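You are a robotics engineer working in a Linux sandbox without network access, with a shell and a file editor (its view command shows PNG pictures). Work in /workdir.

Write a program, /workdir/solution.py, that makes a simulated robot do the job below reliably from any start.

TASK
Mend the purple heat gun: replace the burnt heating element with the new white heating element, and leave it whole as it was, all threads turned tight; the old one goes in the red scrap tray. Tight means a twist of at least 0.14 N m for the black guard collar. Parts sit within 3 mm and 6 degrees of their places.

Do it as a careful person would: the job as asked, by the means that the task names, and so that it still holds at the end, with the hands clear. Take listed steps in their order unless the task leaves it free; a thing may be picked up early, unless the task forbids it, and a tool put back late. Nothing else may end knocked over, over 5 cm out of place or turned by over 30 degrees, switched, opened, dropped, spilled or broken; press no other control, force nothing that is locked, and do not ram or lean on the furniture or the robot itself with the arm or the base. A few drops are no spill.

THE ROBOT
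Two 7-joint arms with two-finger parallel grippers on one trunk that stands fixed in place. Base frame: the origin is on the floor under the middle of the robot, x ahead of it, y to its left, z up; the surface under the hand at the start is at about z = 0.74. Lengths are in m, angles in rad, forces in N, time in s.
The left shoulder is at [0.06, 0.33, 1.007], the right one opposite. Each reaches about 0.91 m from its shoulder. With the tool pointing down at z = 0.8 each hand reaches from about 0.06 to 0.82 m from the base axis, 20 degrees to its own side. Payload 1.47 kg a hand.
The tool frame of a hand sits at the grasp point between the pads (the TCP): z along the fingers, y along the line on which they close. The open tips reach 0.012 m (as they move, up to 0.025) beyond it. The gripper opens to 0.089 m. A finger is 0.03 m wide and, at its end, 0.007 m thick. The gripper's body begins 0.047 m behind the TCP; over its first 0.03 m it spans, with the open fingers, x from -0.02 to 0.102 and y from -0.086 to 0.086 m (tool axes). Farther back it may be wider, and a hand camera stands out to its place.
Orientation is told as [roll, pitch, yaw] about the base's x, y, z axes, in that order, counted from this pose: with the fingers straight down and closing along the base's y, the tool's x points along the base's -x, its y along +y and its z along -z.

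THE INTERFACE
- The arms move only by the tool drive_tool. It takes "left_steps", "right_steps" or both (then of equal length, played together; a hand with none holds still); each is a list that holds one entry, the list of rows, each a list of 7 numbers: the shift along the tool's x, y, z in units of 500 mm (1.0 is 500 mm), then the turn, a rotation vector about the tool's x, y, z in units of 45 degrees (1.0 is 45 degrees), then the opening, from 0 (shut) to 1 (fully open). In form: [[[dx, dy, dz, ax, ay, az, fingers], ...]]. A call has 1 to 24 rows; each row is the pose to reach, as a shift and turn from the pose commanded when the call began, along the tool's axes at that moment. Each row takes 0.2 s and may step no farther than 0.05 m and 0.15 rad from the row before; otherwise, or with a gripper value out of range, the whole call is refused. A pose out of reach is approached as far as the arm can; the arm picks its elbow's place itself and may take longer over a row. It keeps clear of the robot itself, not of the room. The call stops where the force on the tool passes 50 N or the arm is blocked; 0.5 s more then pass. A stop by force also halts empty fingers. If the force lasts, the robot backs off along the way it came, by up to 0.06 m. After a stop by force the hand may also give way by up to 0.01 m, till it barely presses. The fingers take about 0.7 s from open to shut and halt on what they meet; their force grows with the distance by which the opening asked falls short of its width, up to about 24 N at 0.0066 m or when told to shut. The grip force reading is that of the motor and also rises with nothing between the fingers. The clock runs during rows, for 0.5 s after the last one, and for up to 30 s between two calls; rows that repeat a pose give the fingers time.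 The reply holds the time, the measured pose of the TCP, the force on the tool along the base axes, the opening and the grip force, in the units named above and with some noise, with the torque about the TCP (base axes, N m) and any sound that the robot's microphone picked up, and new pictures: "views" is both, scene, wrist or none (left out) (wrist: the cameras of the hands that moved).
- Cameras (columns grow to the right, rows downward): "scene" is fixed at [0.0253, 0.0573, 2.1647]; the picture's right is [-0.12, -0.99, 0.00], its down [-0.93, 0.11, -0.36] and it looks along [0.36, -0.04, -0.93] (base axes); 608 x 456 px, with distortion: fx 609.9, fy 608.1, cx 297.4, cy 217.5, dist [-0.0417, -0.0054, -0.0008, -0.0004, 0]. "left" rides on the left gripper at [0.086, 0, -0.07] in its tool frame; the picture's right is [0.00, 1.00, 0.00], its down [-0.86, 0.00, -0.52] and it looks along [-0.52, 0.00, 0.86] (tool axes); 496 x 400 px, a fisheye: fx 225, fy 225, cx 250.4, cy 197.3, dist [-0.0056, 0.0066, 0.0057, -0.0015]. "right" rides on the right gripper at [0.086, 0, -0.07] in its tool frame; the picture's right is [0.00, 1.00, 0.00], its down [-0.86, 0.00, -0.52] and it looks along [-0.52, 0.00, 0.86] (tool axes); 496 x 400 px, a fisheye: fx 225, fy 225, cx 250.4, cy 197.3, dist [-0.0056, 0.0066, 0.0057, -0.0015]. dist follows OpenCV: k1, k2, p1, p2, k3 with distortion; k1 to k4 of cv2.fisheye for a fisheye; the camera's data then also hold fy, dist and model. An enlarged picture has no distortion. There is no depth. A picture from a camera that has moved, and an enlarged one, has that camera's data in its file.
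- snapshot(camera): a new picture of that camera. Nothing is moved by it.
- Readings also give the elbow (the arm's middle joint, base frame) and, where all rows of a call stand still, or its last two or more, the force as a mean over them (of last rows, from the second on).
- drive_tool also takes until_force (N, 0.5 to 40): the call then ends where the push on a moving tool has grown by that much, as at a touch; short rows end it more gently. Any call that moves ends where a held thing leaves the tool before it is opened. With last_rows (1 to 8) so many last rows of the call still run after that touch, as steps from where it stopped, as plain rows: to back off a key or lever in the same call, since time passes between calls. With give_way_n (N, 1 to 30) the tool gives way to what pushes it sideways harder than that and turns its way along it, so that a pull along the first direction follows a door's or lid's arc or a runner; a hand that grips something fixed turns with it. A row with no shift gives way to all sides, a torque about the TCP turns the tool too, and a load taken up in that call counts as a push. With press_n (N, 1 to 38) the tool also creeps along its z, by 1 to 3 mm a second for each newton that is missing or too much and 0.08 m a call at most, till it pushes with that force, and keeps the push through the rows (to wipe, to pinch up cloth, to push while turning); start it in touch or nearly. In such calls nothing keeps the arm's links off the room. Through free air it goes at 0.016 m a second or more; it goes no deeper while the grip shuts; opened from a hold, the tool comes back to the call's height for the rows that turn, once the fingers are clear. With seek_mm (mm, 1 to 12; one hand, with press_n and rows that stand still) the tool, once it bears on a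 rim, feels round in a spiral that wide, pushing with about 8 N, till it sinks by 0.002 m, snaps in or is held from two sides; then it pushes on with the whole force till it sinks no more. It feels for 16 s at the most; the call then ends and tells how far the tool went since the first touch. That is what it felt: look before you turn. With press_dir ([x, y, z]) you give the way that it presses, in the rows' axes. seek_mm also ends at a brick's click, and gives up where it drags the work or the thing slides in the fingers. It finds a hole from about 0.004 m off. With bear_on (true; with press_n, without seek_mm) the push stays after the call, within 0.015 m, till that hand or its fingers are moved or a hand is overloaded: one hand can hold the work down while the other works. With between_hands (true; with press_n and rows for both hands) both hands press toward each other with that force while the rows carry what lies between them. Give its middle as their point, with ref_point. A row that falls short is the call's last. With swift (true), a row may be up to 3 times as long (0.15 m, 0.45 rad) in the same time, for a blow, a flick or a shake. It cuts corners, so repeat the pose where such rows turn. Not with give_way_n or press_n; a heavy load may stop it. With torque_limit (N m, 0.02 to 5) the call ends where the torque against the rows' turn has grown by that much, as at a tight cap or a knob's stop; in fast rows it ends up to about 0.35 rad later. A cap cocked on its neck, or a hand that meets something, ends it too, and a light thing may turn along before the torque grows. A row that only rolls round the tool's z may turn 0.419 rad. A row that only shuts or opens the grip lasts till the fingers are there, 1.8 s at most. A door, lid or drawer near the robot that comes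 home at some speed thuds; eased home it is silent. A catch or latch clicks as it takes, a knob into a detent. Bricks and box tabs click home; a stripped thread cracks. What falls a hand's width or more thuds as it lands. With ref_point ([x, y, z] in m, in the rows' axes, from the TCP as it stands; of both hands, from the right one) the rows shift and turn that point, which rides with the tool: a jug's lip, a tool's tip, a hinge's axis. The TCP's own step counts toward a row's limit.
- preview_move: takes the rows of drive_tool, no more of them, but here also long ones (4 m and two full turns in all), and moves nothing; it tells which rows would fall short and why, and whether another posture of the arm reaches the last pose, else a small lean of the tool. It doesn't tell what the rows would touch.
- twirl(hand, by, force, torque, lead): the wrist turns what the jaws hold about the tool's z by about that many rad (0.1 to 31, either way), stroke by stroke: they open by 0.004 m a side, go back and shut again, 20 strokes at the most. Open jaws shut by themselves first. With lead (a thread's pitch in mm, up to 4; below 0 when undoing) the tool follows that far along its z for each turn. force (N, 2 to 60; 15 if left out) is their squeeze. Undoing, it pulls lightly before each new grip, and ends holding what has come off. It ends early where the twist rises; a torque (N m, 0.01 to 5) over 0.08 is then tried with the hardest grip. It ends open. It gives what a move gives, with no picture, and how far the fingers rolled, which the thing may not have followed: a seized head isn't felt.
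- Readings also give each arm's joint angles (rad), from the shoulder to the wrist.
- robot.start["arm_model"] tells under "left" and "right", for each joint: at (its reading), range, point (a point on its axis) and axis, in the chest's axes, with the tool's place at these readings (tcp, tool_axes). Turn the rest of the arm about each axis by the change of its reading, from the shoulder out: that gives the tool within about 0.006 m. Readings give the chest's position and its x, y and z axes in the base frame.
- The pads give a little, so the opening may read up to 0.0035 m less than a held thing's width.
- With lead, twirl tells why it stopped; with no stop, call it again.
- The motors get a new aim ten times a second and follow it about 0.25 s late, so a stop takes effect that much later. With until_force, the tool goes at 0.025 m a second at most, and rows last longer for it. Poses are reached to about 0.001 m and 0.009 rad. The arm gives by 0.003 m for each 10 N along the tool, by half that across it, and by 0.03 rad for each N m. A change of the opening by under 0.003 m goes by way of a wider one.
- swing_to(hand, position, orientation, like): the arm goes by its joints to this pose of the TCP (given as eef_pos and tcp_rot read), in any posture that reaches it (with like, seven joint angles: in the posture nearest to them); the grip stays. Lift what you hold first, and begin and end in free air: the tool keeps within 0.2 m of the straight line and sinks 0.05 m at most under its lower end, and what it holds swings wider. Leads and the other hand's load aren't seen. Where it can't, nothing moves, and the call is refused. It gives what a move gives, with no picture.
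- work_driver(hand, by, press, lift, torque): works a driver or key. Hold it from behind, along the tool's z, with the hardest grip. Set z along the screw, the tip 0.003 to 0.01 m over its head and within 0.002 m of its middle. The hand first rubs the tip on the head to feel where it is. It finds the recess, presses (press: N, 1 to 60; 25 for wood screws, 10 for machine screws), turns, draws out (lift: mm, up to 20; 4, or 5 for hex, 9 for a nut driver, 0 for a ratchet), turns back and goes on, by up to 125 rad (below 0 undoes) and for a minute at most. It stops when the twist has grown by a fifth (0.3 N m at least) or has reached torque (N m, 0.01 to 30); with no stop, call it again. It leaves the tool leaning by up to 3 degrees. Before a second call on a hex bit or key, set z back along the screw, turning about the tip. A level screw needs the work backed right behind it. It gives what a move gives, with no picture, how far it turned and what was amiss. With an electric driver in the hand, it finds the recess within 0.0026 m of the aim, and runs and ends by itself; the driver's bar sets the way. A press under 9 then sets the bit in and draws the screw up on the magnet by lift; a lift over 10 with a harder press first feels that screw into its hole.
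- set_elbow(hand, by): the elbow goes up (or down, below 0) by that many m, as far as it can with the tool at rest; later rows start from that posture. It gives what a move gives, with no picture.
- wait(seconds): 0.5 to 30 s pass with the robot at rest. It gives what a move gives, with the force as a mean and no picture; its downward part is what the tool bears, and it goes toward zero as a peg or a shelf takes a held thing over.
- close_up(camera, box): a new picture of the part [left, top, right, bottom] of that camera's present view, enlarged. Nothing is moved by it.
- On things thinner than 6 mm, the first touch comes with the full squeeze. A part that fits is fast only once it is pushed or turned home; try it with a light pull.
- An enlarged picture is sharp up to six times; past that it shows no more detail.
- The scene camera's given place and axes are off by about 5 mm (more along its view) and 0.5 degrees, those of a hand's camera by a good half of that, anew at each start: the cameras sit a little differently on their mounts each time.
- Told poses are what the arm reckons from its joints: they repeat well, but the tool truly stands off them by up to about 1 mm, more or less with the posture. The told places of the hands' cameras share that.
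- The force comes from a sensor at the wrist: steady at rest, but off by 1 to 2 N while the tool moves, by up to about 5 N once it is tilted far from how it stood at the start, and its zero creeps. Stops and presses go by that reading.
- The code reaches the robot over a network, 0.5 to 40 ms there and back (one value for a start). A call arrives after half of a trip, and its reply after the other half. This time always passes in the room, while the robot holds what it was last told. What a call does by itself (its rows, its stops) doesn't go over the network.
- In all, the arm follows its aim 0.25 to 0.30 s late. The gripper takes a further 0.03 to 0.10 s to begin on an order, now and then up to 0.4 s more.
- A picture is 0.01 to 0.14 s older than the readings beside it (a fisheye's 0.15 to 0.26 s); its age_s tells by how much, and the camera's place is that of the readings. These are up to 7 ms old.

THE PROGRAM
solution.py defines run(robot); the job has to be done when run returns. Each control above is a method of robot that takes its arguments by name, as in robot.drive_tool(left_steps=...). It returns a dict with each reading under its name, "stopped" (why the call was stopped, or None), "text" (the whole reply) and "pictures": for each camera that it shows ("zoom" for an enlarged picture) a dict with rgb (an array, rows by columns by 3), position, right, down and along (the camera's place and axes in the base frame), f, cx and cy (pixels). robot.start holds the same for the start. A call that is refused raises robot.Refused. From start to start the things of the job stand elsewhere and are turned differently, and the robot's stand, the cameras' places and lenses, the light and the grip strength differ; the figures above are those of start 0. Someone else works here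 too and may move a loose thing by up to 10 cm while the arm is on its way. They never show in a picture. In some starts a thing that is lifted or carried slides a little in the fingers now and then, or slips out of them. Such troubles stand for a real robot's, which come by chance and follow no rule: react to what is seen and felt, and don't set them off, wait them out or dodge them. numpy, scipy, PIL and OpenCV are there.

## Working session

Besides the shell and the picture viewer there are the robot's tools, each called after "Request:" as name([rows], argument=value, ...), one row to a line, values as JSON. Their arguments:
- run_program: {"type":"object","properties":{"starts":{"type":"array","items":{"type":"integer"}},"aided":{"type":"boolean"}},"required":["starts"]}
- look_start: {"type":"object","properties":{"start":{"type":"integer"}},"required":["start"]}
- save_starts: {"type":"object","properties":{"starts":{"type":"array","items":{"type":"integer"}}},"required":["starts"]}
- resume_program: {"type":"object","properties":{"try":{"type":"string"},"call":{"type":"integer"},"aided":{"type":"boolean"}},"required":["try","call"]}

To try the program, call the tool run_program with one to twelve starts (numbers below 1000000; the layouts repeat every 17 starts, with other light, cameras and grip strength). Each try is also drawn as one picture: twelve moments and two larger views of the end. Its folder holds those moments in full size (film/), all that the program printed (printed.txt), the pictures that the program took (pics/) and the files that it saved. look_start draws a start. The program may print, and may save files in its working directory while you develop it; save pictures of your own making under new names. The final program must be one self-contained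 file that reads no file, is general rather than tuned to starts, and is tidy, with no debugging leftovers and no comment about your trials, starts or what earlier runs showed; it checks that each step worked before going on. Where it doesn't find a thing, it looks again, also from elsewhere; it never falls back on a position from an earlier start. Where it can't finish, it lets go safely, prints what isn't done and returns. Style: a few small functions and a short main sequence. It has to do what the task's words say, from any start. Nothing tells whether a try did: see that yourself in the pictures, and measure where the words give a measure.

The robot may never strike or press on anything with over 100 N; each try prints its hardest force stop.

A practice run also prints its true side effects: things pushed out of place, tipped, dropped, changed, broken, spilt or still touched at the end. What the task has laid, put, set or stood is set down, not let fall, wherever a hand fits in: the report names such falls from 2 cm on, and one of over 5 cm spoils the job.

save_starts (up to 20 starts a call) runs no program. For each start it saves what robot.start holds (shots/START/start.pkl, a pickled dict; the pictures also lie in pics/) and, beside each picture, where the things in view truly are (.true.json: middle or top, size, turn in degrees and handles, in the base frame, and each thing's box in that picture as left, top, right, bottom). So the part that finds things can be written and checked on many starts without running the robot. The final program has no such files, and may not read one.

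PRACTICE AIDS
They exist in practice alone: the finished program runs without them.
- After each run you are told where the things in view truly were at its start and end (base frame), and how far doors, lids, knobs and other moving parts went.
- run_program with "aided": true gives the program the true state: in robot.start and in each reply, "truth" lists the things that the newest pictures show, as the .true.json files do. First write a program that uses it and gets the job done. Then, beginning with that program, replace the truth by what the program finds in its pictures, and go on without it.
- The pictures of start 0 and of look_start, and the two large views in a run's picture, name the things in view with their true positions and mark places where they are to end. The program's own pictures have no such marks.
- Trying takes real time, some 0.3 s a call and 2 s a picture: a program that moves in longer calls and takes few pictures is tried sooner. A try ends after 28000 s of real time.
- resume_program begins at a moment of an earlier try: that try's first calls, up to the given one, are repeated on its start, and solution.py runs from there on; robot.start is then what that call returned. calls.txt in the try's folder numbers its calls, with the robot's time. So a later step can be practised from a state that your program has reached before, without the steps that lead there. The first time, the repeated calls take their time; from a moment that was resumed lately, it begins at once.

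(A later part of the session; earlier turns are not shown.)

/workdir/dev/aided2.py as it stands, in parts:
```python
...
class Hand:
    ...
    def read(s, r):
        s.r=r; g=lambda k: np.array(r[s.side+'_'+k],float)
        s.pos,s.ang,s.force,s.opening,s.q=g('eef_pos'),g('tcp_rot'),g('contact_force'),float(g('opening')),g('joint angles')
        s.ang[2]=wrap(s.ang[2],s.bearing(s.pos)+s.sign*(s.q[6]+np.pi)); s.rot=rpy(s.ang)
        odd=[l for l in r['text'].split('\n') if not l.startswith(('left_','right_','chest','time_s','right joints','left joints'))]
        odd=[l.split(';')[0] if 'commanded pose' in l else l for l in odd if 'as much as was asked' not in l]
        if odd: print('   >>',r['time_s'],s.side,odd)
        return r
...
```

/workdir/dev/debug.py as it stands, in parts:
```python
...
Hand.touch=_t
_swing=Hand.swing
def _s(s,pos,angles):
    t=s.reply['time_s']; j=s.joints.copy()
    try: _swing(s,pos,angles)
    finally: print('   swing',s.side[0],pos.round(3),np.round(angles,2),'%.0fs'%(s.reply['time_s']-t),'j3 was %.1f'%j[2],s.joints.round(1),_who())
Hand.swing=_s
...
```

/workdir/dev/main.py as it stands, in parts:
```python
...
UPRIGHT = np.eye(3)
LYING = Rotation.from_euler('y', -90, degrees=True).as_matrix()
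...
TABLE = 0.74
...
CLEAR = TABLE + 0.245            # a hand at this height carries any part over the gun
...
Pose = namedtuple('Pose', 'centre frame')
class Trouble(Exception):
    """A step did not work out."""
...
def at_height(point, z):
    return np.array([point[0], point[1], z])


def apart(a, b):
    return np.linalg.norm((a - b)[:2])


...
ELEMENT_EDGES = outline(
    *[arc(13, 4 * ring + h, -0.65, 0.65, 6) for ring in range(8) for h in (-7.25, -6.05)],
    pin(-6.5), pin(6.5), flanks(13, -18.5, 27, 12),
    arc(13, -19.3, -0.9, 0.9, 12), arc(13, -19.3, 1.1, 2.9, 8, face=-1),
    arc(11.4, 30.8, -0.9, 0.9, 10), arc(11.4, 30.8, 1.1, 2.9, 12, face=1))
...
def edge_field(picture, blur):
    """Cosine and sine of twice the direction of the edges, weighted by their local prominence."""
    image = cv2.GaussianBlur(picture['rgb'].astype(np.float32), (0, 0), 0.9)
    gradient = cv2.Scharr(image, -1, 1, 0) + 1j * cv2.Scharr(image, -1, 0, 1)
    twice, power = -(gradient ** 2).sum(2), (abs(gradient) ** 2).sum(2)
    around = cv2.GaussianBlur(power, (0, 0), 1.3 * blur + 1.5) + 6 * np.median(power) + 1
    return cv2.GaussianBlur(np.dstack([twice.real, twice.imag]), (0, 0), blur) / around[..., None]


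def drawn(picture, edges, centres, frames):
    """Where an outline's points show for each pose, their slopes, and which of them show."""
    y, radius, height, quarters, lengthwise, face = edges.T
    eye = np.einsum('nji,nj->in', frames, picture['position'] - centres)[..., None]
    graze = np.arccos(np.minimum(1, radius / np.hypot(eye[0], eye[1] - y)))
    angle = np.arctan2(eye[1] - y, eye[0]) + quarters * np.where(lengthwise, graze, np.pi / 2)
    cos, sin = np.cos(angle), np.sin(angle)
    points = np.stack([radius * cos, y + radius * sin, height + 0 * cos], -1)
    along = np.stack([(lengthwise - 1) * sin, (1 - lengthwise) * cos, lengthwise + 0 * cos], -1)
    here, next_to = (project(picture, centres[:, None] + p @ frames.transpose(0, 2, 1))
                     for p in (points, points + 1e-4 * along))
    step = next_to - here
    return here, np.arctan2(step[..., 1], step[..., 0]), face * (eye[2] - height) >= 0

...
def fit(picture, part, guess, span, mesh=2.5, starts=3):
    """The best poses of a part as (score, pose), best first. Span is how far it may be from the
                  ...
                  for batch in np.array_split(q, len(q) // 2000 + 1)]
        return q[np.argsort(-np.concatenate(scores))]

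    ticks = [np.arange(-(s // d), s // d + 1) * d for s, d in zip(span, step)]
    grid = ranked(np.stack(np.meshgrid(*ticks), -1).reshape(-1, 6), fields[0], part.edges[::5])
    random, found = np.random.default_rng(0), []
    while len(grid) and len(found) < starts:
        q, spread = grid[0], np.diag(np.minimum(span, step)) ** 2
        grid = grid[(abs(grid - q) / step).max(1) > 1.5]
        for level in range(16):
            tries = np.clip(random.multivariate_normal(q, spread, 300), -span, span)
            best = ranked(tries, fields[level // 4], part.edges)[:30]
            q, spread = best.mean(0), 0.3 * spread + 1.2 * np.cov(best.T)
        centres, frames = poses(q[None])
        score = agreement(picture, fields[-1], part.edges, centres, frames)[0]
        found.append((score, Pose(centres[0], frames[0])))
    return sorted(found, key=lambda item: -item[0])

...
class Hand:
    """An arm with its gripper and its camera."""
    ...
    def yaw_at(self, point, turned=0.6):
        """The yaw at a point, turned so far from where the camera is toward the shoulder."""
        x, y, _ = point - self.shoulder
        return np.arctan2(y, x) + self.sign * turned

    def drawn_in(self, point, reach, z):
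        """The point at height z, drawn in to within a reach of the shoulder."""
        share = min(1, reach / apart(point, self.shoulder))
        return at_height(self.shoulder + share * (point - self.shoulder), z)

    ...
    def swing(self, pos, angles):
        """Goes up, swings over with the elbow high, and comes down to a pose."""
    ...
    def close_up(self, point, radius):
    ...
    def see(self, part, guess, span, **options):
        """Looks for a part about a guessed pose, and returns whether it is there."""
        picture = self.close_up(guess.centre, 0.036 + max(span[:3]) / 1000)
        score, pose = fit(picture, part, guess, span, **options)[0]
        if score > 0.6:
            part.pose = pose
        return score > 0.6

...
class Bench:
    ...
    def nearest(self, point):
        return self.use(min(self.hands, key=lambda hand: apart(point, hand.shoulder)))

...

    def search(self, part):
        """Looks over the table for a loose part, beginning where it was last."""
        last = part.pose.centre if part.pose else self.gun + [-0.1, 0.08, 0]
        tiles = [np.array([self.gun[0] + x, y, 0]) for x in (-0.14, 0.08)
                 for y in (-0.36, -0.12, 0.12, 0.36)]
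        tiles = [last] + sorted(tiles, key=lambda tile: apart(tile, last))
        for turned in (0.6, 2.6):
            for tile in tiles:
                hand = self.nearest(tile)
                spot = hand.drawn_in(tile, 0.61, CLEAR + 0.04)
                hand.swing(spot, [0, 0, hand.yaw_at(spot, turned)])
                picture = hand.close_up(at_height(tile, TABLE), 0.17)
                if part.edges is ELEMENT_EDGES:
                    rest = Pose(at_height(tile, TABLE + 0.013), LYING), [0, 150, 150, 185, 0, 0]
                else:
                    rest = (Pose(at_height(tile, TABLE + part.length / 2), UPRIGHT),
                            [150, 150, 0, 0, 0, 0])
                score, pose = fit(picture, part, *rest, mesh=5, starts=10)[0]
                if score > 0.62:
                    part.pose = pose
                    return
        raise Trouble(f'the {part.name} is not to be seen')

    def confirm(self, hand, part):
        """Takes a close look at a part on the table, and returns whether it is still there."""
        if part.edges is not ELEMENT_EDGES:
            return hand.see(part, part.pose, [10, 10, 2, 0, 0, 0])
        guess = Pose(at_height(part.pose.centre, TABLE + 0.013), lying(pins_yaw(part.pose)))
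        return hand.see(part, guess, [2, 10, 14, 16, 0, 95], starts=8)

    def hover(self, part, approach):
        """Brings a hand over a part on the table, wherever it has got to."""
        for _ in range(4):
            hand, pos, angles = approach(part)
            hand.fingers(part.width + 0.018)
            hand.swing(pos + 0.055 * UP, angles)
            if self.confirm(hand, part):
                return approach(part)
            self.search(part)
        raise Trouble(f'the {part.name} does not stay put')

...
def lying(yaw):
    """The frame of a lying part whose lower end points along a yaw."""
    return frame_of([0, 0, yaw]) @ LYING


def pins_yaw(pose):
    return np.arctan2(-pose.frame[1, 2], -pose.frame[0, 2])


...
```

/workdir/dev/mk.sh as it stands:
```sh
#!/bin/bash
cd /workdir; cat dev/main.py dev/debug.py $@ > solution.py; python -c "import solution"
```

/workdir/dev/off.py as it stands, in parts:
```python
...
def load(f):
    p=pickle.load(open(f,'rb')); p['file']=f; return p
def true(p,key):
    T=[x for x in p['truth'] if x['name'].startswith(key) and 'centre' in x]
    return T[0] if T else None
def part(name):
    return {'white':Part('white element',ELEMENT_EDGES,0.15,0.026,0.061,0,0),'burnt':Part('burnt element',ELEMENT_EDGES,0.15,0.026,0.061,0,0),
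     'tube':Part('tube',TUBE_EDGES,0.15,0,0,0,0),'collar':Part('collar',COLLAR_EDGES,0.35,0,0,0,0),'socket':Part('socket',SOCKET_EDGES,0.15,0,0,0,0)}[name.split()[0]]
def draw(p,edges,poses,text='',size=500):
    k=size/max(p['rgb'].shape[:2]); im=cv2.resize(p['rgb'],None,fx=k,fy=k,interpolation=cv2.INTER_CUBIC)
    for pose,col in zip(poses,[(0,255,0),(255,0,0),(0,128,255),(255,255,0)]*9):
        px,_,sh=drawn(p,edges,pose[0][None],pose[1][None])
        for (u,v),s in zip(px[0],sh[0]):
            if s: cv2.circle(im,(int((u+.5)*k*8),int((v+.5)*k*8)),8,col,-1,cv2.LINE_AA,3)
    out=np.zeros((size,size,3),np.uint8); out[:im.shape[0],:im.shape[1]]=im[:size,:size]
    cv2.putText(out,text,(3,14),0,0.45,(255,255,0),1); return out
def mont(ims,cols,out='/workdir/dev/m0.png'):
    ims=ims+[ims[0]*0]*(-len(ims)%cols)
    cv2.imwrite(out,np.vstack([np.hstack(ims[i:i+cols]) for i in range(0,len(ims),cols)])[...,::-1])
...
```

View /workdir/dev/m1.png

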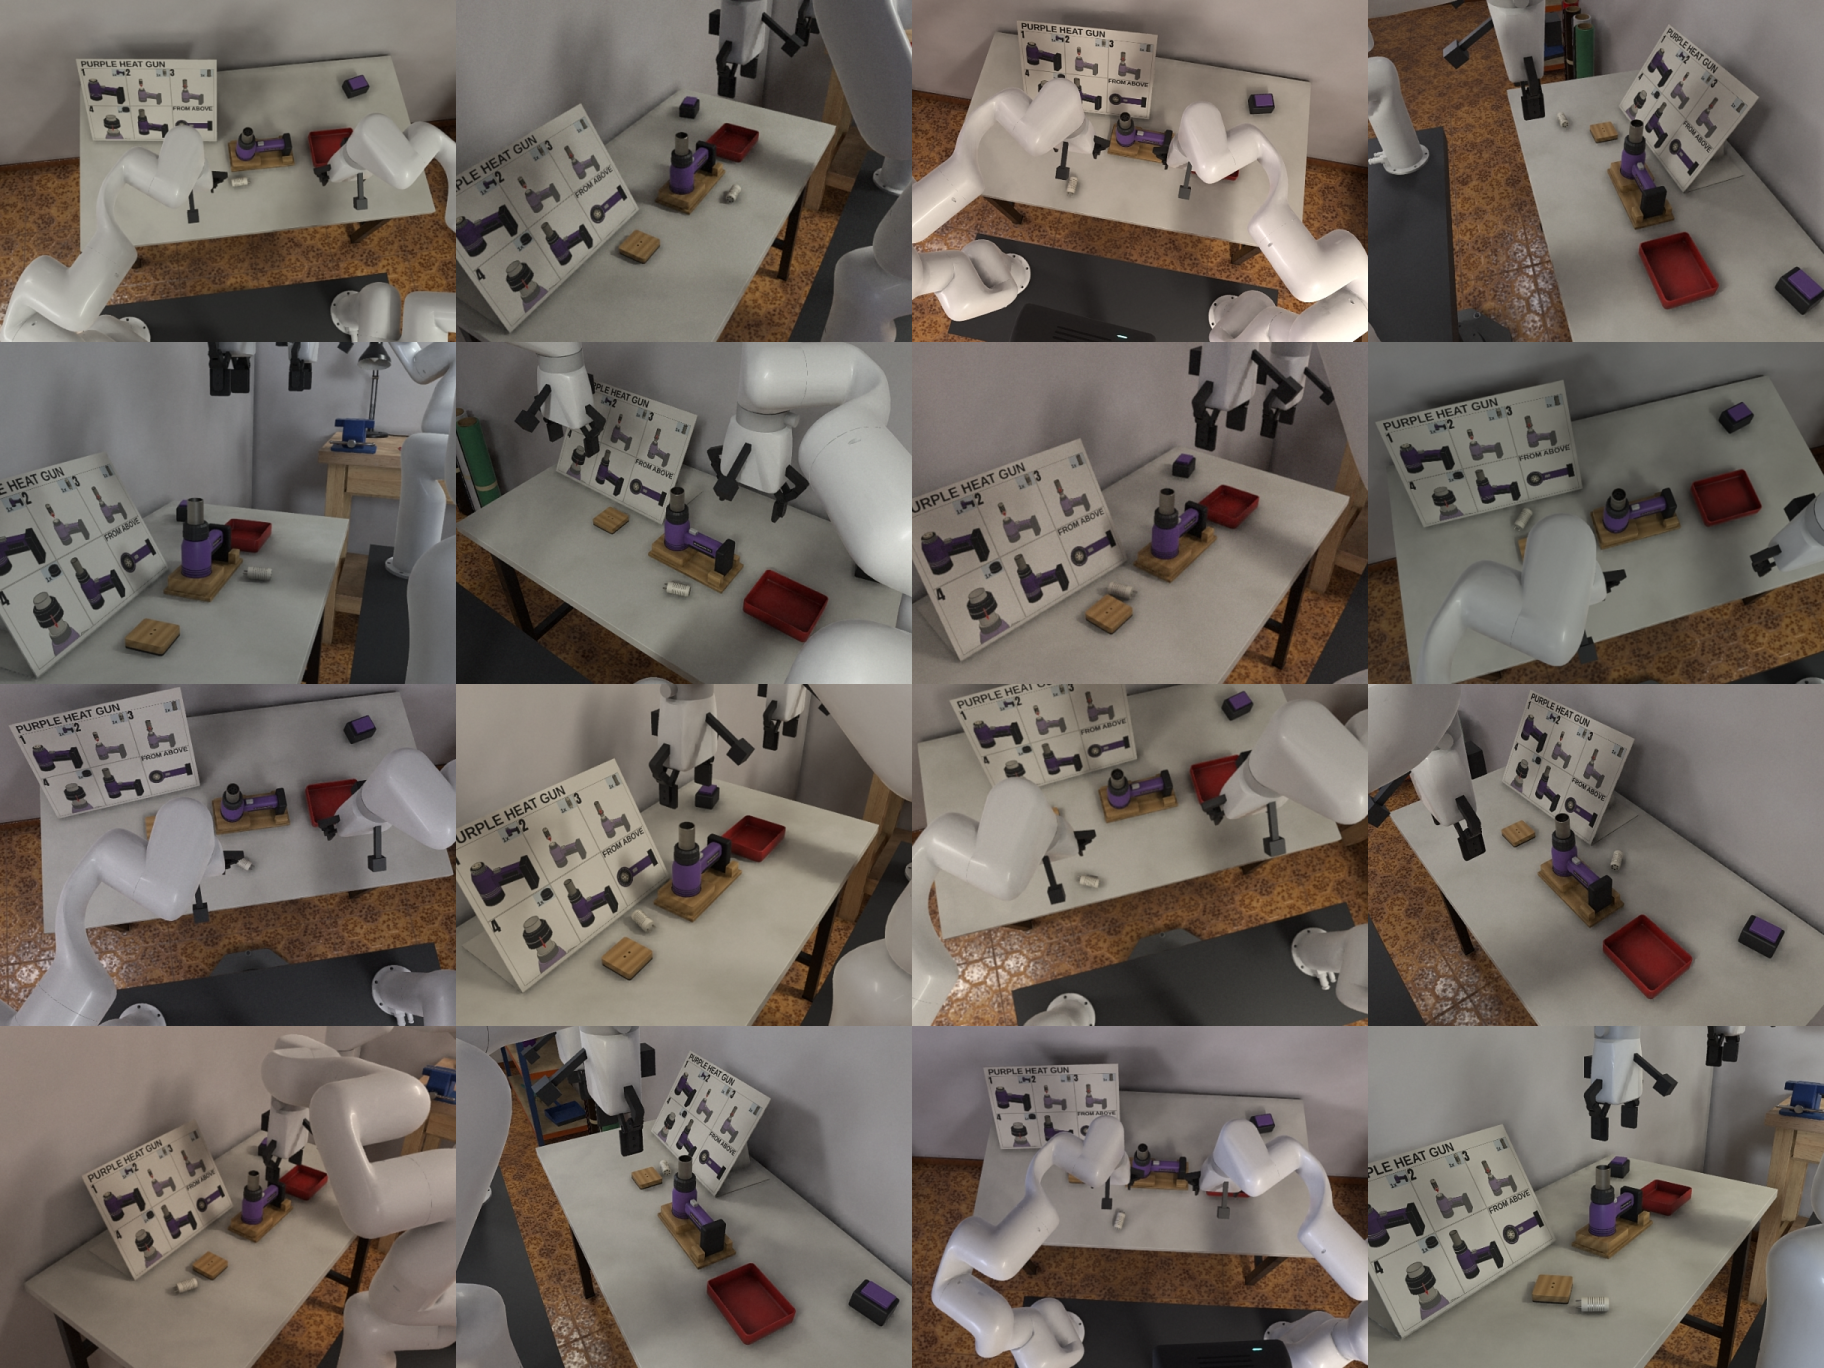

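```bash
cd /workdir; cat > dev/s2.py <<'E'
from off import *
import main as M
_ef=M.edge_field
def mask(p):
    rgb=cv2.GaussianBlur(p['rgb'].astype(np.float32),(0,0),1)
    ratio=rgb/np.percentile(rgb,80,axis=(0,1))
    ok=(ratio.min(2)>0.75*ratio.max(2))&(ratio.min(2)>0.42)
    return cv2.erode(ok.astype(np.uint8),np.ones((7,7),np.uint8))
def ef(p,blur):
    return _ef(p,blur)*p['mask'][...,None]
M.edge_field=ef
ims=[]
for f in sorted(glob.glob('/workdir/runs/013_start7/0??_white.pkl')):
    p=load(f); T=true(p,'white'); P=part('white'); p['mask']=mask(p)
    if f[-13:-10] not in ('014','015','017','018','020','023','026','029','027'): continue
    t=time.time()
    o=fit(p,P,Pose(*p['guess']),p['span'],**p['kw'])
    print(f[-13:-10],[(round(float(s),2),int(1000*apart(q.centre,np.array([0.671,0.193,0])))) for s,q in o],round(time.time()-t,1))
    p['rgb']=(p['rgb']*(0.4+0.6*p['mask'][...,None])).astype(np.uint8)
    ims.append(draw(p,P.edges,[q for s,q in o][:3]))
mont(ims,3)
E
cd dev; python s2.py
```

```text
014 [(0.25, 166), (0.25, 166), (0.25, 166), (0.25, 153), (0.25, 170), (0.25, 159), (0.24, 159), (0.24, 159), (0.24, 159), (0.2, 47)] 2.2
015 [(0.22, 151), (0.22, 151), (0.22, 151), (0.21, 167), (0.21, 167), (0.21, 167), (0.21, 167), (0.21, 167), (0.21, 167), (0.16, 109)] 2.4
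017 [(0.73, 3), (0.49, 10), (0.42, 29), (0.31, 78), (0.28, 42), (0.28, 42), (0.26, 29), (0.25, 29), (0.23, 257), (0.19, 248)] 2.2
018 [(0.23, 438), (0.23, 438), (0.22, 437), (0.19, 197), (0.19, 197), (0.19, 190), (0.19, 190), (0.19, 218), (0.16, 219), (0.15, 181)] 2.4
020 [(0.35, 177), (0.35, 177), (0.34, 177), (0.32, 198), (0.31, 322), (0.31, 191), (0.28, 181), (0.28, 181), (0.28, 172), (0.28, 172)] 2.3
023 [(0.23, 35), (0.19, 54), (0.19, 159), (0.18, 159), (0.18, 171), (0.17, 172), (0.17, 159), (0.17, 174), (0.17, 174), (0.15, 37)] 2.4
026 [(0.35, 27), (0.35, 27), (0.3, 213), (0.3, 212), (0.3, 5), (0.29, 248), (0.29, 247), (0.22, 191), (0.21, 188), (0.18, 233)] 2.4
027 [(0.26, 463), (0.26, 449), (0.25, 450), (0.25, 450), (0.25, 450), (0.25, 450), (0.24, 450), (0.24, 450), (0.18, 190), (0.18, 190)] 2.4
029 [(0.38, 190), (0.38, 190), (0.38, 190), (0.34, 174), (0.34, 177), (0.26, 176), (0.23, 181), (0.16, 337), (0.15, 176), (0.13, 298)] 2.5
```

View /workdir/dev/m0.png

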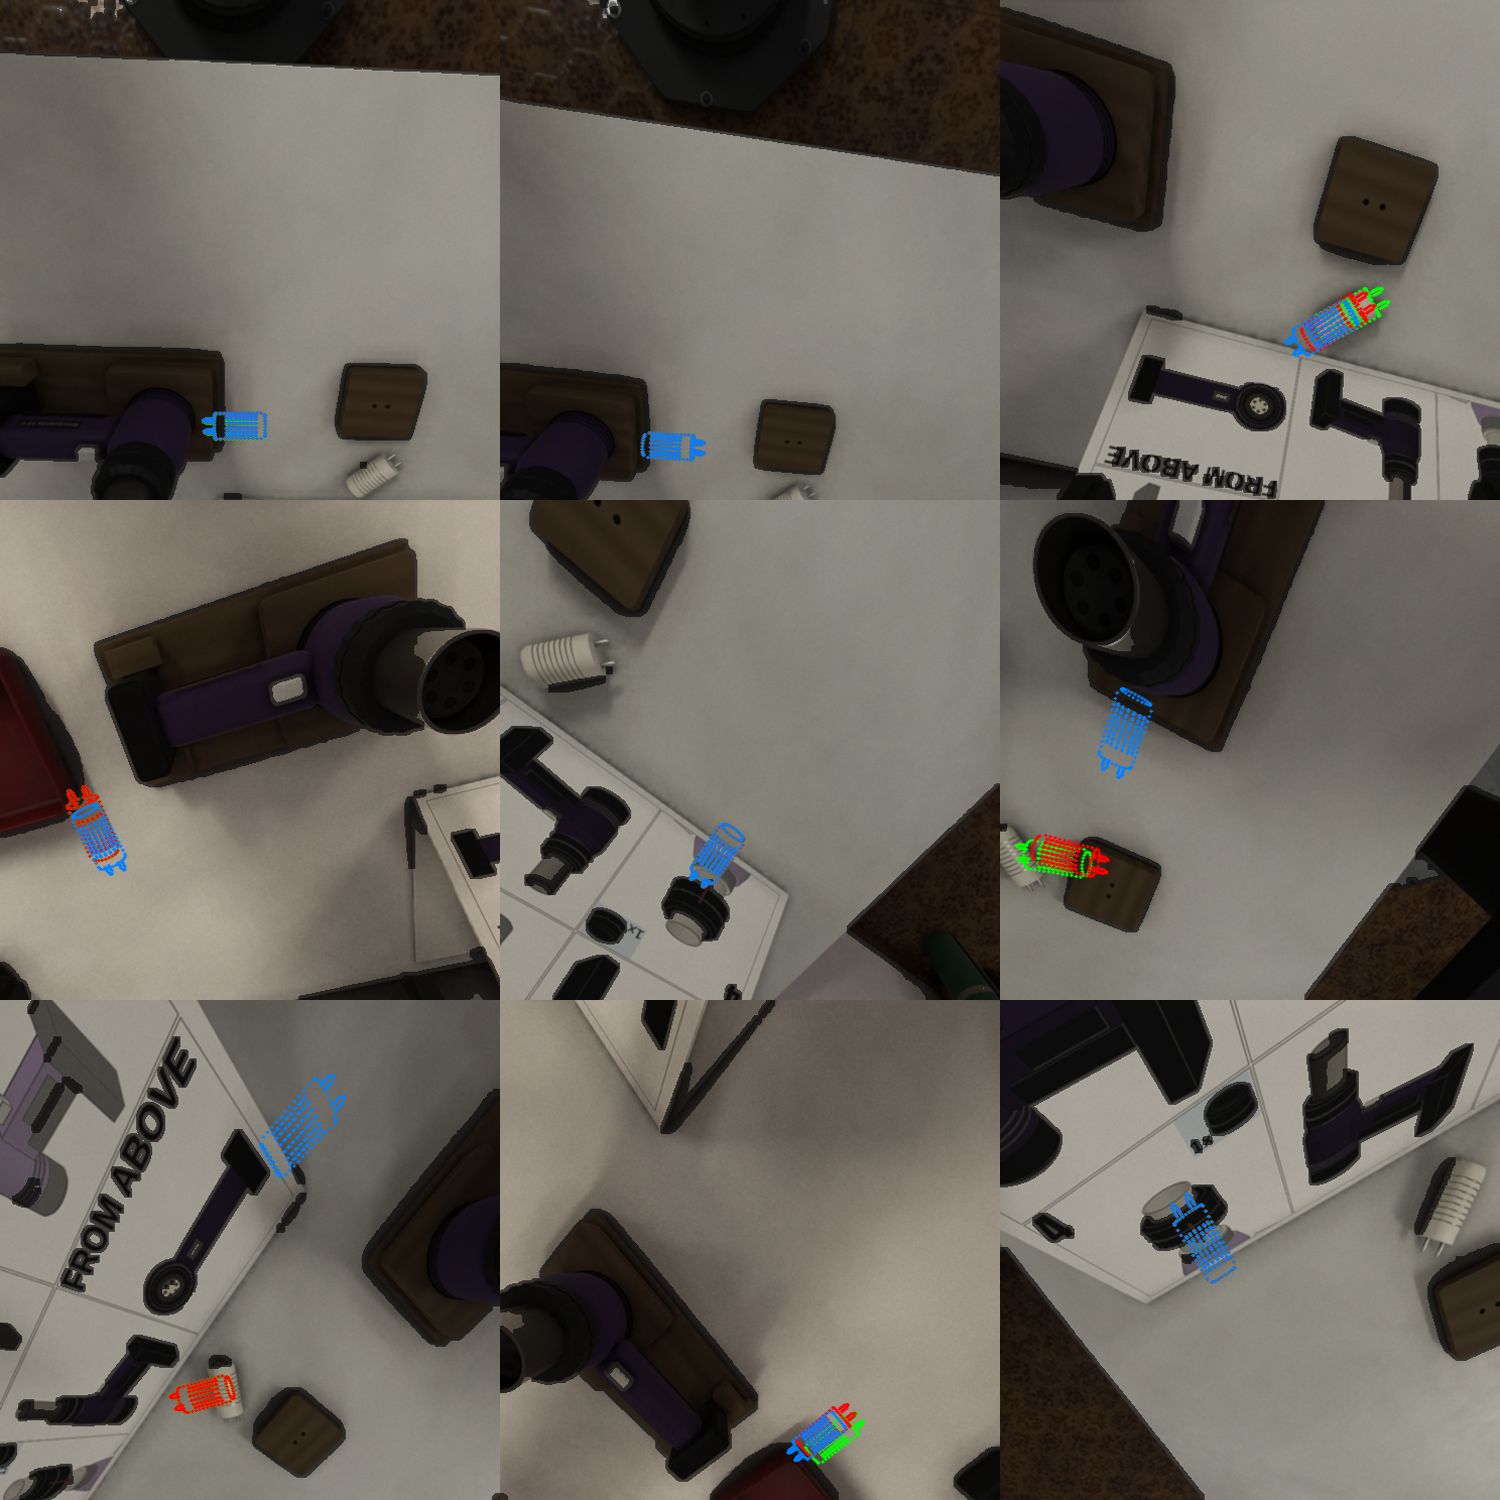

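```bash
cd /workdir; python - <<'E'
s=open('dev/main.py').read()
s=s.replace('''    around = cv2.GaussianBlur(power, (0, 0), 1.3 * blur + 1.5) + 6 * np.median(power) + 1
    return cv2.GaussianBlur(np.dstack([twice.real, twice.imag]), (0, 0), blur) / around[..., None]
''','''    around = cv2.GaussianBlur(power, (0, 0), 1.3 * blur + 1.5) + 6 * np.median(power) + 1
    weight = picture.get('mask', 1) / around
    return cv2.GaussianBlur(np.dstack([twice.real, twice.imag]), (0, 0), blur) * weight[..., None]


def masked(picture, pale):
    """The picture with a mask that keeps only what is grey, and either pale or dark."""
    rgb = cv2.GaussianBlur(picture['rgb'].astype(np.float32), (0, 0), 1)
    shade = rgb / np.percentile(rgb, 80, axis=(0, 1))
    low, high = shade.min(2), shade.max(2)
    square = np.ones((7, 7), np.uint8)
    if pale:
        mask = cv2.erode(((low > 0.75 * high) & (low > 0.42)).astype(np.uint8), square)
    else:
        mask = cv2.dilate(((low > 0.75 * high - 0.02) & (high < 0.6)).astype(np.uint8), square)
    return dict(picture, mask=mask)
''')
a=s.index("    def search(self, part):"); b=s.index("    def hover(")
s=s[:a]+'''    def search(self, part):
        """Looks over the table for a loose part, beginning where it was last."""
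        last = part.pose.centre if part.pose else self.gun + [-0.1, 0.08, 0]
        tiles = [np.array([self.gun[0] + x, y, 0]) for x in (-0.14, 0.08)
                 for y in (-0.36, -0.12, 0.12, 0.36)]
        tiles.sort(key=lambda tile: apart(tile, last) + 0.2 * (tile[1] * last[1] < 0))
        for turned in (0.6, 2.6):
            for tile in [last] + tiles:
                hand = self.nearest(tile)
                spot = hand.drawn_in(tile, 0.61, CLEAR + 0.04)
                hand.swing(spot, [0, 0, hand.yaw_at(spot, turned)])
                if self.spot(hand, part, tile):
                    return
        raise Trouble(f'the {part.name} is not to be seen')

    def spot(self, hand, part, tile):
        """Picks the likeliest places from a wide picture, and looks closely at each."""
        picture = masked(hand.close_up(at_height(tile, TABLE), 0.155), part is self.new)
        tried = []
        for score, pose in fit(picture, part, *resting(part, tile, 135), mesh=5, starts=10):
            if score > 0.27 and len(tried) < 2 and all(apart(pose.centre, t) > 0.025 for t in tried):
                tried.append(pose.centre)
                if hand.see(part, *resting(part, pose.centre, 25), starts=8):
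                    return True
        return False

    def confirm(self, hand, part):
        """Takes a close look at a part on the table, and returns whether it is still there."""
        if part.edges is not ELEMENT_EDGES:
            return hand.see(part, part.pose, [10, 10, 2, 0, 0, 0])
        guess = Pose(at_height(part.pose.centre, TABLE + 0.013), lying(pins_yaw(part.pose)))
        return hand.see(part, guess, [2, 10, 14, 16, 0, 95], starts=8)

'''+s[b:]
s=s.replace('''def pins_yaw(pose):''','''def resting(part, point, reach):
    """The guess and the span for a part on the table, within a reach (mm) of a point."""
    if part.edges is ELEMENT_EDGES:
        return Pose(at_height(point, TABLE + 0.013), LYING), [0, reach, reach, 185, 0, 0]
    return Pose(at_height(point, TABLE + part.length / 2), UPRIGHT), [reach, reach, 0, 0, 0, 0]


def pins_yaw(pose):''')
s=s.replace("        grid = grid[(abs(grid - q) / step).max(1) > 1.5]\n","        grid = grid[(abs(grid - q) > np.maximum(1.5 * step, span / 6)).any(1)]\n")
open('dev/main.py','w').write(s)
d=open('dev/debug.py').read()
d=d.replace("_swing=Hand.swing\ndef _s(s,pos,angles):\n    t=s.reply['time_s']; j=s.joints.copy()\n    try: _swing(s,pos,angles)\n    finally: print(","_swing=Hand.swing\ndef _s(s,pos,angles):\n    t=s.reply['time_s']; j=s.joints.copy()\n    try: _swing(s,pos,angles)\n    finally: abs(j[2])>0.7 and print(")
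open('dev/debug.py','w').write(d)
E
dev/mk.sh
```

```text
(no output)
```

Request:
run_program(starts=[7], aided=true)

```text
start 7: the program ran to its end; ended at 376 s after 196 calls; force stops 0; side effects: hg element is still touched; picture: runs/014_start7/film.png
truly, at the start (base frame, m): steel nozzle tube middle [0.595, -0.03, 0.899], turned -90.0 degrees; white heating element middle [0.671, 0.193, 0.753], turned 47.0 degrees; black guard collar middle [0.595, -0.03, 0.87], turned -90.0 degrees; burnt heating element middle [0.595, -0.03, 0.89], turned -90.0 degrees; red scrap tray top [0.585, -0.325, 0.744], turned -90.0 degrees; spares block middle [0.585, 0.18, 0.749], turned -90.0 degrees; purple heat gun middle [0.595, -0.087, 0.81], turned -90.0 degrees
truly, at the end (base frame, m): steel nozzle tube middle [0.424, -0.239, 0.773], turned -105.0 degrees; white heating element middle [0.624, -0.029, 0.967], turned -91.0 degrees; black guard collar middle [0.426, -0.141, 0.755], turned -91.0 degrees; burnt heating element middle [0.582, -0.318, 0.757], turned -179.0 degrees; red scrap tray top [0.585, -0.325, 0.744], turned -90.0 degrees; purple heat gun middle [0.595, -0.087, 0.81], turned -89.0 degrees; spares block middle [0.585, 0.18, 0.749], turned -90.0 degrees; heat gun leaflet middle [0.818, 0.229, 0.873], turned -91.0 degrees; red scrap tray middle [0.585, -0.325, 0.757], turned -90.0 degrees
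0.0 | see<confirm<lay_out_new
021 t172 r tube 1.50 [ 0.597 -0.03   0.898] d[ 0.6 -0.1 -0.7] [-0.  0.  0.] err [ 2.  -0.1 -0.7] tilt 0 yaw -90.0 | see<on_gun<take_off
   >> 236.6 right ['fingers rolled: -12.915', 'strokes: 5', 'stopped: it has come off its thread and is still held'] twirl<take_off
022 t245 r collar 1.01 [ 0.427 -0.14   0.793] d[ 0.9 -0.2 -0.5] [0.8 1.2 0. ] err [ 1.2 -0.3  0.3] tilt 1 yaw -91.0 | see<measure_hold<set_down<take_off
   aim [0.4258, -0.1396, 0.7764] [-0.014 -0.021 -0.124]
   touch True r [0.4267, -0.1404, 0.7764] set_down<take_off
023 t264 r tube 1.57 [ 0.596 -0.032  0.898] d[-1.1 -1.3 -0.7] [-0.  0.  0.] err [ 2.  -0.4 -0.7] tilt 0 yaw -90.0 | see<on_gun<take_off
024 t277 r tube 1.66 [ 0.426 -0.239  0.812] d[-0.1  0.5 -0.2] [ 0.2  0.1 -0. ] err [ 1.9  0.4 -0.6] tilt 0 yaw -105.0 | see<measure_hold<set_down<take_off
   aim [0.4261, -0.2401, 0.7896] [-0.004  0.001 -0.363]
   touch True r [0.426, -0.2397, 0.7894] set_down<take_off
025 t296 r burnt  1.07 [ 0.595 -0.031  0.89 ] d[-1.1  0.4  0.2] [-0.  0.  0.] err [ 0.3 -0.2 -0.8] tilt 0 yaw -89.0 | see<on_gun<scrap_old
   >> 306.3 right ['heard: pop'] scrap_old
   patch is_red 0.0046 [ 0.586 -0.298  0.76 ]
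   patch is_red 0.0018 [ 0.586 -0.384  0.76 ]
   patch is_red 0.0108 [ 0.586 -0.318  0.76 ]
   aim [0.5865, -0.3463, 0.7711] [ 0.002  0.789 -1.569]
026 t318 r burnt  1.04 [ 0.588 -0.319  0.819] d[-0.8  2.  -0.1] [-0.2  0.5  0.6] err [-0.4  1.7 -0.2] tilt 91 yaw -180.0 | see<measure_hold<set_down<lay_in_tray<scrap_old
   aim [0.5846, -0.3463, 0.7706] [-0.013  0.78  -1.583]
   touch True r [0.5843, -0.3461, 0.7724] set_down<lay_in_tray<scrap_old
027 t348 r white  1.52 [ 0.43  -0.     0.753] d[ 0.4 -1.1  0.1] [ -0.1   0.  -10.5] err [ 0.3 -1.1  0.8] tilt 90 yaw 0.0 | see<confirm<hover<plug_in_new
   touch True r [0.4308, -0.024, 0.7675] plug_in_new
028 t358 r white  0.91 [ 0.431 -0.     0.783] d[-0.5 -0.9 -0.7] [ 1.7  0.4 -1.2] err [ 0.5 -1.4  0.9] tilt 90 yaw 1.0 | see<plug_in_new
029 t374 r socket 1.71 [ 0.594 -0.031  0.87 ] d[-0.5  0.2  0. ] [-0.   0.   1.1]  | see<plug_in_new
   aim [0.6091, -0.0258, 0.9137] [-3.102  0.786 -2.888]
030 t375 r white  1.00 [ 0.626 -0.029  0.967] d[-1.6  1.5  0.6] [-0.7  0.1  1.3] err [ 1.7  0.5 -0.6] tilt 179 yaw -91.0 | see<measure_hold<insert<plug_in_new
   aim [0.6108, -0.028, 0.9132] [-3.119  0.791 -2.923]
Gave up: row 1 steps farther than a row can; nothing moved. Not done: plug in the white element; put the tube back; screw the collar tight
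```

```bash
cd /workdir; sed -n 18,45p runs/014_start7/printed.txt | cut -c1-200; cat runs/014_start7/calls.txt | tr '\n' ';' | cut -c1-6000
```

```text
013 t69 r tube 1.65 [ 0.598 -0.029  0.904] d[2.7 0.7 5.2] [-0.  0.  0.] err [-2.5 -1.   5.2] tilt 0 yaw -90.0 | see<calibrate<survey
   cal right [ 0.596 -0.03   0.931] [ 1.5  0.7 -5.3] [ 0.1   0.16 -0.02]
014 t82 l white  0.24 [0.583 0.037 0.753] d[  0.  -12.4 -86.2] [-86.2   0.    0. ] err [ -93.2 -152.7    0.5] tilt 90 yaw 47.0 | spot<search<lay_out_new
015 t87 l white  0.21 [0.591 0.04  0.753] d[   0.   -79.9 -135. ] [-88.3   0.    0. ] err [ -96.4 -142.9    0.3] tilt 90 yaw 47.0 | spot<search<lay_out_new
016 t93 l white  0.83 [0.671 0.193 0.753] d[-0.  72.7  5.5] [136.5   0.    0. ] err [-0.2 -0.3  0. ] tilt 90 yaw 47.0 | spot<search<lay_out_new
017 t93 l white  1.15 [0.67  0.193 0.753] d[-0.   0.3  0.8] [136.1   0.    0. ] err [-0.9  0.3  0. ] tilt 90 yaw 47.0 | see<spot<search<lay_out_new
018 t117 l white  1.30 [0.671 0.193 0.754] d[ 0.7 -0.6  0.2] [ 0.1  0.  -0.4] err [-0.5  0.   0.7] tilt 90 yaw 47.0 | see<confirm<hover<pick<lay_out_new
   aim [0.4263, -0.0046, 0.766] [ 0.     0.    -1.565]
019 t140 l white  1.21 [0.426 0.    0.803] d[-0.4  0.3 -0. ] [ 0.2 -0.2  0.3] err [-1.2  0.3  0.2] tilt 90 yaw 0.0 | see<measure_hold<set_down<lay_out_new
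   aim [0.4267, -0.0046, 0.7664] [-0.006 -0.003 -1.568]
   touch True l [0.4268, -0.0047, 0.7669] set_down<lay_out_new
020 t151 l white  1.28 [ 0.429 -0.     0.753] d[ 0.3 -2.5  0.1] [  0.2   0.  -10.3] err [-0.9  0.   0.3] tilt 90 yaw 0.0 | see<confirm<lay_out_new
021 t172 r tube 1.50 [ 0.597 -0.03   0.898] d[ 0.6 -0.1 -0.7] [-0.  0.  0.] err [ 2.  -0.1 -0.7] tilt 0 yaw -90.0 | see<on_gun<take_off
   >> 236.6 right ['fingers rolled: -12.915', 'strokes: 5', 'stopped: it has come off its thread and is still held'] twirl<take_off
022 t245 r collar 1.01 [ 0.427 -0.14   0.793] d[ 0.9 -0.2 -0.5] [0.8 1.2 0. ] err [ 1.2 -0.3  0.3] tilt 1 yaw -91.0 | see<measure_hold<set_down<take_off
   aim [0.4258, -0.1396, 0.7764] [-0.014 -0.021 -0.124]
   touch True r [0.4267, -0.1404, 0.7764] set_down<take_off
023 t264 r tube 1.57 [ 0.596 -0.032  0.898] d[-1.1 -1.3 -0.7] [-0.  0.  0.] err [ 2.  -0.4 -0.7] tilt 0 yaw -90.0 | see<on_gun<take_off
024 t277 r tube 1.66 [ 0.426 -0.239  0.812] d[-0.1  0.5 -0.2] [ 0.2  0.1 -0. ] err [ 1.9  0.4 -0.6] tilt 0 yaw -105.0 | see<measure_hold<set_down<take_off
   aim [0.4261, -0.2401, 0.7896] [-0.004  0.001 -0.363]
   touch True r [0.426, -0.2397, 0.7894] set_down<take_off
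025 t296 r burnt  1.07 [ 0.595 -0.031  0.89 ] d[-1.1  0.4  0.2] [-0.  0.  0.] err [ 0.3 -0.2 -0.8] tilt 0 yaw -89.0 | see<on_gun<scrap_old
   >> 306.3 right ['heard: pop'] scrap_old
   patch is_red 0.0046 [ 0.586 -0.298  0.76 ]
   patch is_red 0.0018 [ 0.586 -0.384  0.76 ]
   patch is_red 0.0108 [ 0.586 -0.318  0.76 ]
   aim [0.5865, -0.3463, 0.7711] [ 0.002  0.789 -1.569]
026 t318 r burnt  1.04 [ 0.588 -0.319  0.819] d[-0.8  2.  -0.1] [-0.2  0.5  0.6] err [-0.4  1.7 -0.2] tilt 91 yaw -180.0 | see<measure_hold<set_down<lay_in_tray<scrap_old
1 1.0 s wait;2 1.0 s snapshot;3 2.1 s wait;4 2.1 s snapshot;5 2.1 s snapshot;6 2.1 s snapshot;7 2.1 s snapshot;8 2.1 s snapshot;9 2.9 s drive_tool;10 4.9 s swing_to;11 5.9 s drive_tool;12 6.7 s drive_tool;13 9.0 s swing_to;14 10.2 s drive_tool;15 10.2 s close_up;16 12.6 s drive_tool;17 14.1 s swing_to;18 15.1 s drive_tool;19 15.9 s drive_tool;20 17.6 s swing_to;21 19.6 s drive_tool;22 20.8 s drive_tool;23 20.8 s close_up;24 23.2 s drive_tool;25 23.3 s close_up;26 26.5 s drive_tool;27 26.6 s close_up;28 29.5 s drive_tool;29 29.5 s close_up;30 33.6 s drive_tool;31 33.6 s close_up;32 37.7 s drive_tool;33 37.7 s close_up;34 38.8 s drive_tool;35 39.6 s drive_tool;36 41.5 s drive_tool;37 45.8 s swing_to;38 46.7 s drive_tool;39 47.5 s drive_tool;40 49.4 s swing_to;41 51.2 s drive_tool;42 52.4 s drive_tool;43 52.4 s close_up;44 54.7 s drive_tool;45 54.7 s close_up;46 58.1 s drive_tool;47 58.1 s close_up;48 61.2 s drive_tool;49 61.2 s close_up;50 65.3 s drive_tool;51 65.3 s close_up;52 69.4 s drive_tool;53 69.4 s close_up;54 70.5 s drive_tool;55 71.3 s drive_tool;56 72.8 s drive_tool;57 77.1 s swing_to;58 78.1 s drive_tool;59 78.8 s drive_tool;60 80.6 s swing_to;61 82.0 s drive_tool;62 82.0 s close_up;63 85.4 s drive_tool;64 86.3 s swing_to;65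 87.4 s drive_tool;66 87.5 s close_up;67 90.5 s drive_tool;68 91.5 s swing_to;69 93.2 s drive_tool;70 93.2 s close_up;71 95.3 s close_up;72 98.4 s drive_tool;73 100.6 s drive_tool;74 107.9 s swing_to;75 109.9 s drive_tool;76 117.1 s drive_tool;77 117.1 s close_up;78 119.6 s drive_tool;79 122.0 s drive_tool;80 123.4 s drive_tool;81 125.0 s drive_tool;82 126.9 s drive_tool;83 129.3 s drive_tool;84 131.5 s swing_to;85 132.9 s drive_tool;86 140.5 s drive_tool;87 140.5 s close_up;88 142.0 s drive_tool;89 143.6 s drive_tool;90 145.4 s drive_tool;91 146.6 s drive_tool;92 148.2 s drive_tool;93 150.0 s drive_tool;94 151.2 s drive_tool;95 151.2 s close_up;96 154.0 s drive_tool;97 156.4 s drive_tool;98 157.6 s drive_tool;99 163.7 s swing_to;100 164.7 s drive_tool;101 165.4 s drive_tool;102 167.8 s swing_to;103 170.4 s drive_tool;104 171.6 s drive_tool;105 171.6 s close_up;106 173.1 s drive_tool;107 176.4 s drive_tool;108 236.6 s twirl;109 239.2 s drive_tool;110 240.6 s drive_tool;111 242.7 s drive_tool;112 244.7 s drive_tool;113 244.7 s close_up;114 246.0 s drive_tool;115 247.7 s drive_tool;116 249.5 s drive_tool;117 250.7 s drive_tool;118 252.2 s drive_tool;119 254.0 s drive_tool;120 255.2 s drive_tool;121 256.8 s drive_tool;122 258.1 s drive_tool;123 259.3 s drive_tool;124 260.6 s swing_to;125 262.6 s drive_tool;126 263.8 s drive_tool;127 263.8 s close_up;128 265.3 s drive_tool;129 267.6 s drive_tool;130 269.4 s drive_tool;131 271.6 s drive_tool;132 272.6 s drive_tool;133 275.1 s drive_tool;134 277.1 s drive_tool;135 277.1 s close_up;136 278.4 s drive_tool;137 280.1 s drive_tool;138 281.8 s drive_tool;139 283.0 s drive_tool;140 284.6 s drive_tool;141 286.4 s drive_tool;142 287.6 s drive_tool;143 288.7 s drive_tool;144 290.3 s drive_tool;145 291.7 s drive_tool;146 292.9 s drive_tool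;147 294.5 s swing_to;148 296.5 s drive_tool;149 296.5 s close_up;150 298.6 s drive_tool;151 299.6 s drive_tool;152 300.6 s drive_tool;153 303.0 s drive_tool;154 304.3 s drive_tool;155 306.3 s drive_tool;156 307.9 s drive_tool;157 308.7 s drive_tool;158 313.3 s drive_tool;159 313.3 s snapshot;160 314.5 s drive_tool;161 314.5 s snapshot;162 315.9 s drive_tool;163 315.9 s snapshot;164 317.8 s drive_tool;165 317.8 s close_up;166 319.4 s drive_tool;167 321.1 s drive_tool;168 322.8 s drive_tool;169 323.9 s drive_tool;170 325.5 s drive_tool;171 327.3 s drive_tool;172 328.5 s drive_tool;173 329.9 s drive_tool;174 331.4 s drive_tool;175 332.8 s drive_tool;176 334.2 s drive_tool;177 339.8 s swing_to;178 341.2 s drive_tool;179 348.3 s drive_tool;180 348.3 s close_up;181 351.2 s drive_tool;182 352.8 s drive_tool;183 354.2 s drive_tool;184 355.2 s drive_tool;185 356.6 s drive_tool;186 358.2 s drive_tool;187 358.2 s close_up;188 360.7 s drive_tool;189 362.3 s drive_tool;190 367.7 s drive_tool;191 372.1 s drive_tool;192 373.5 s drive_tool;193 373.5 s close_up;194 374.9 s drive_tool;195 374.9 s close_up;
```

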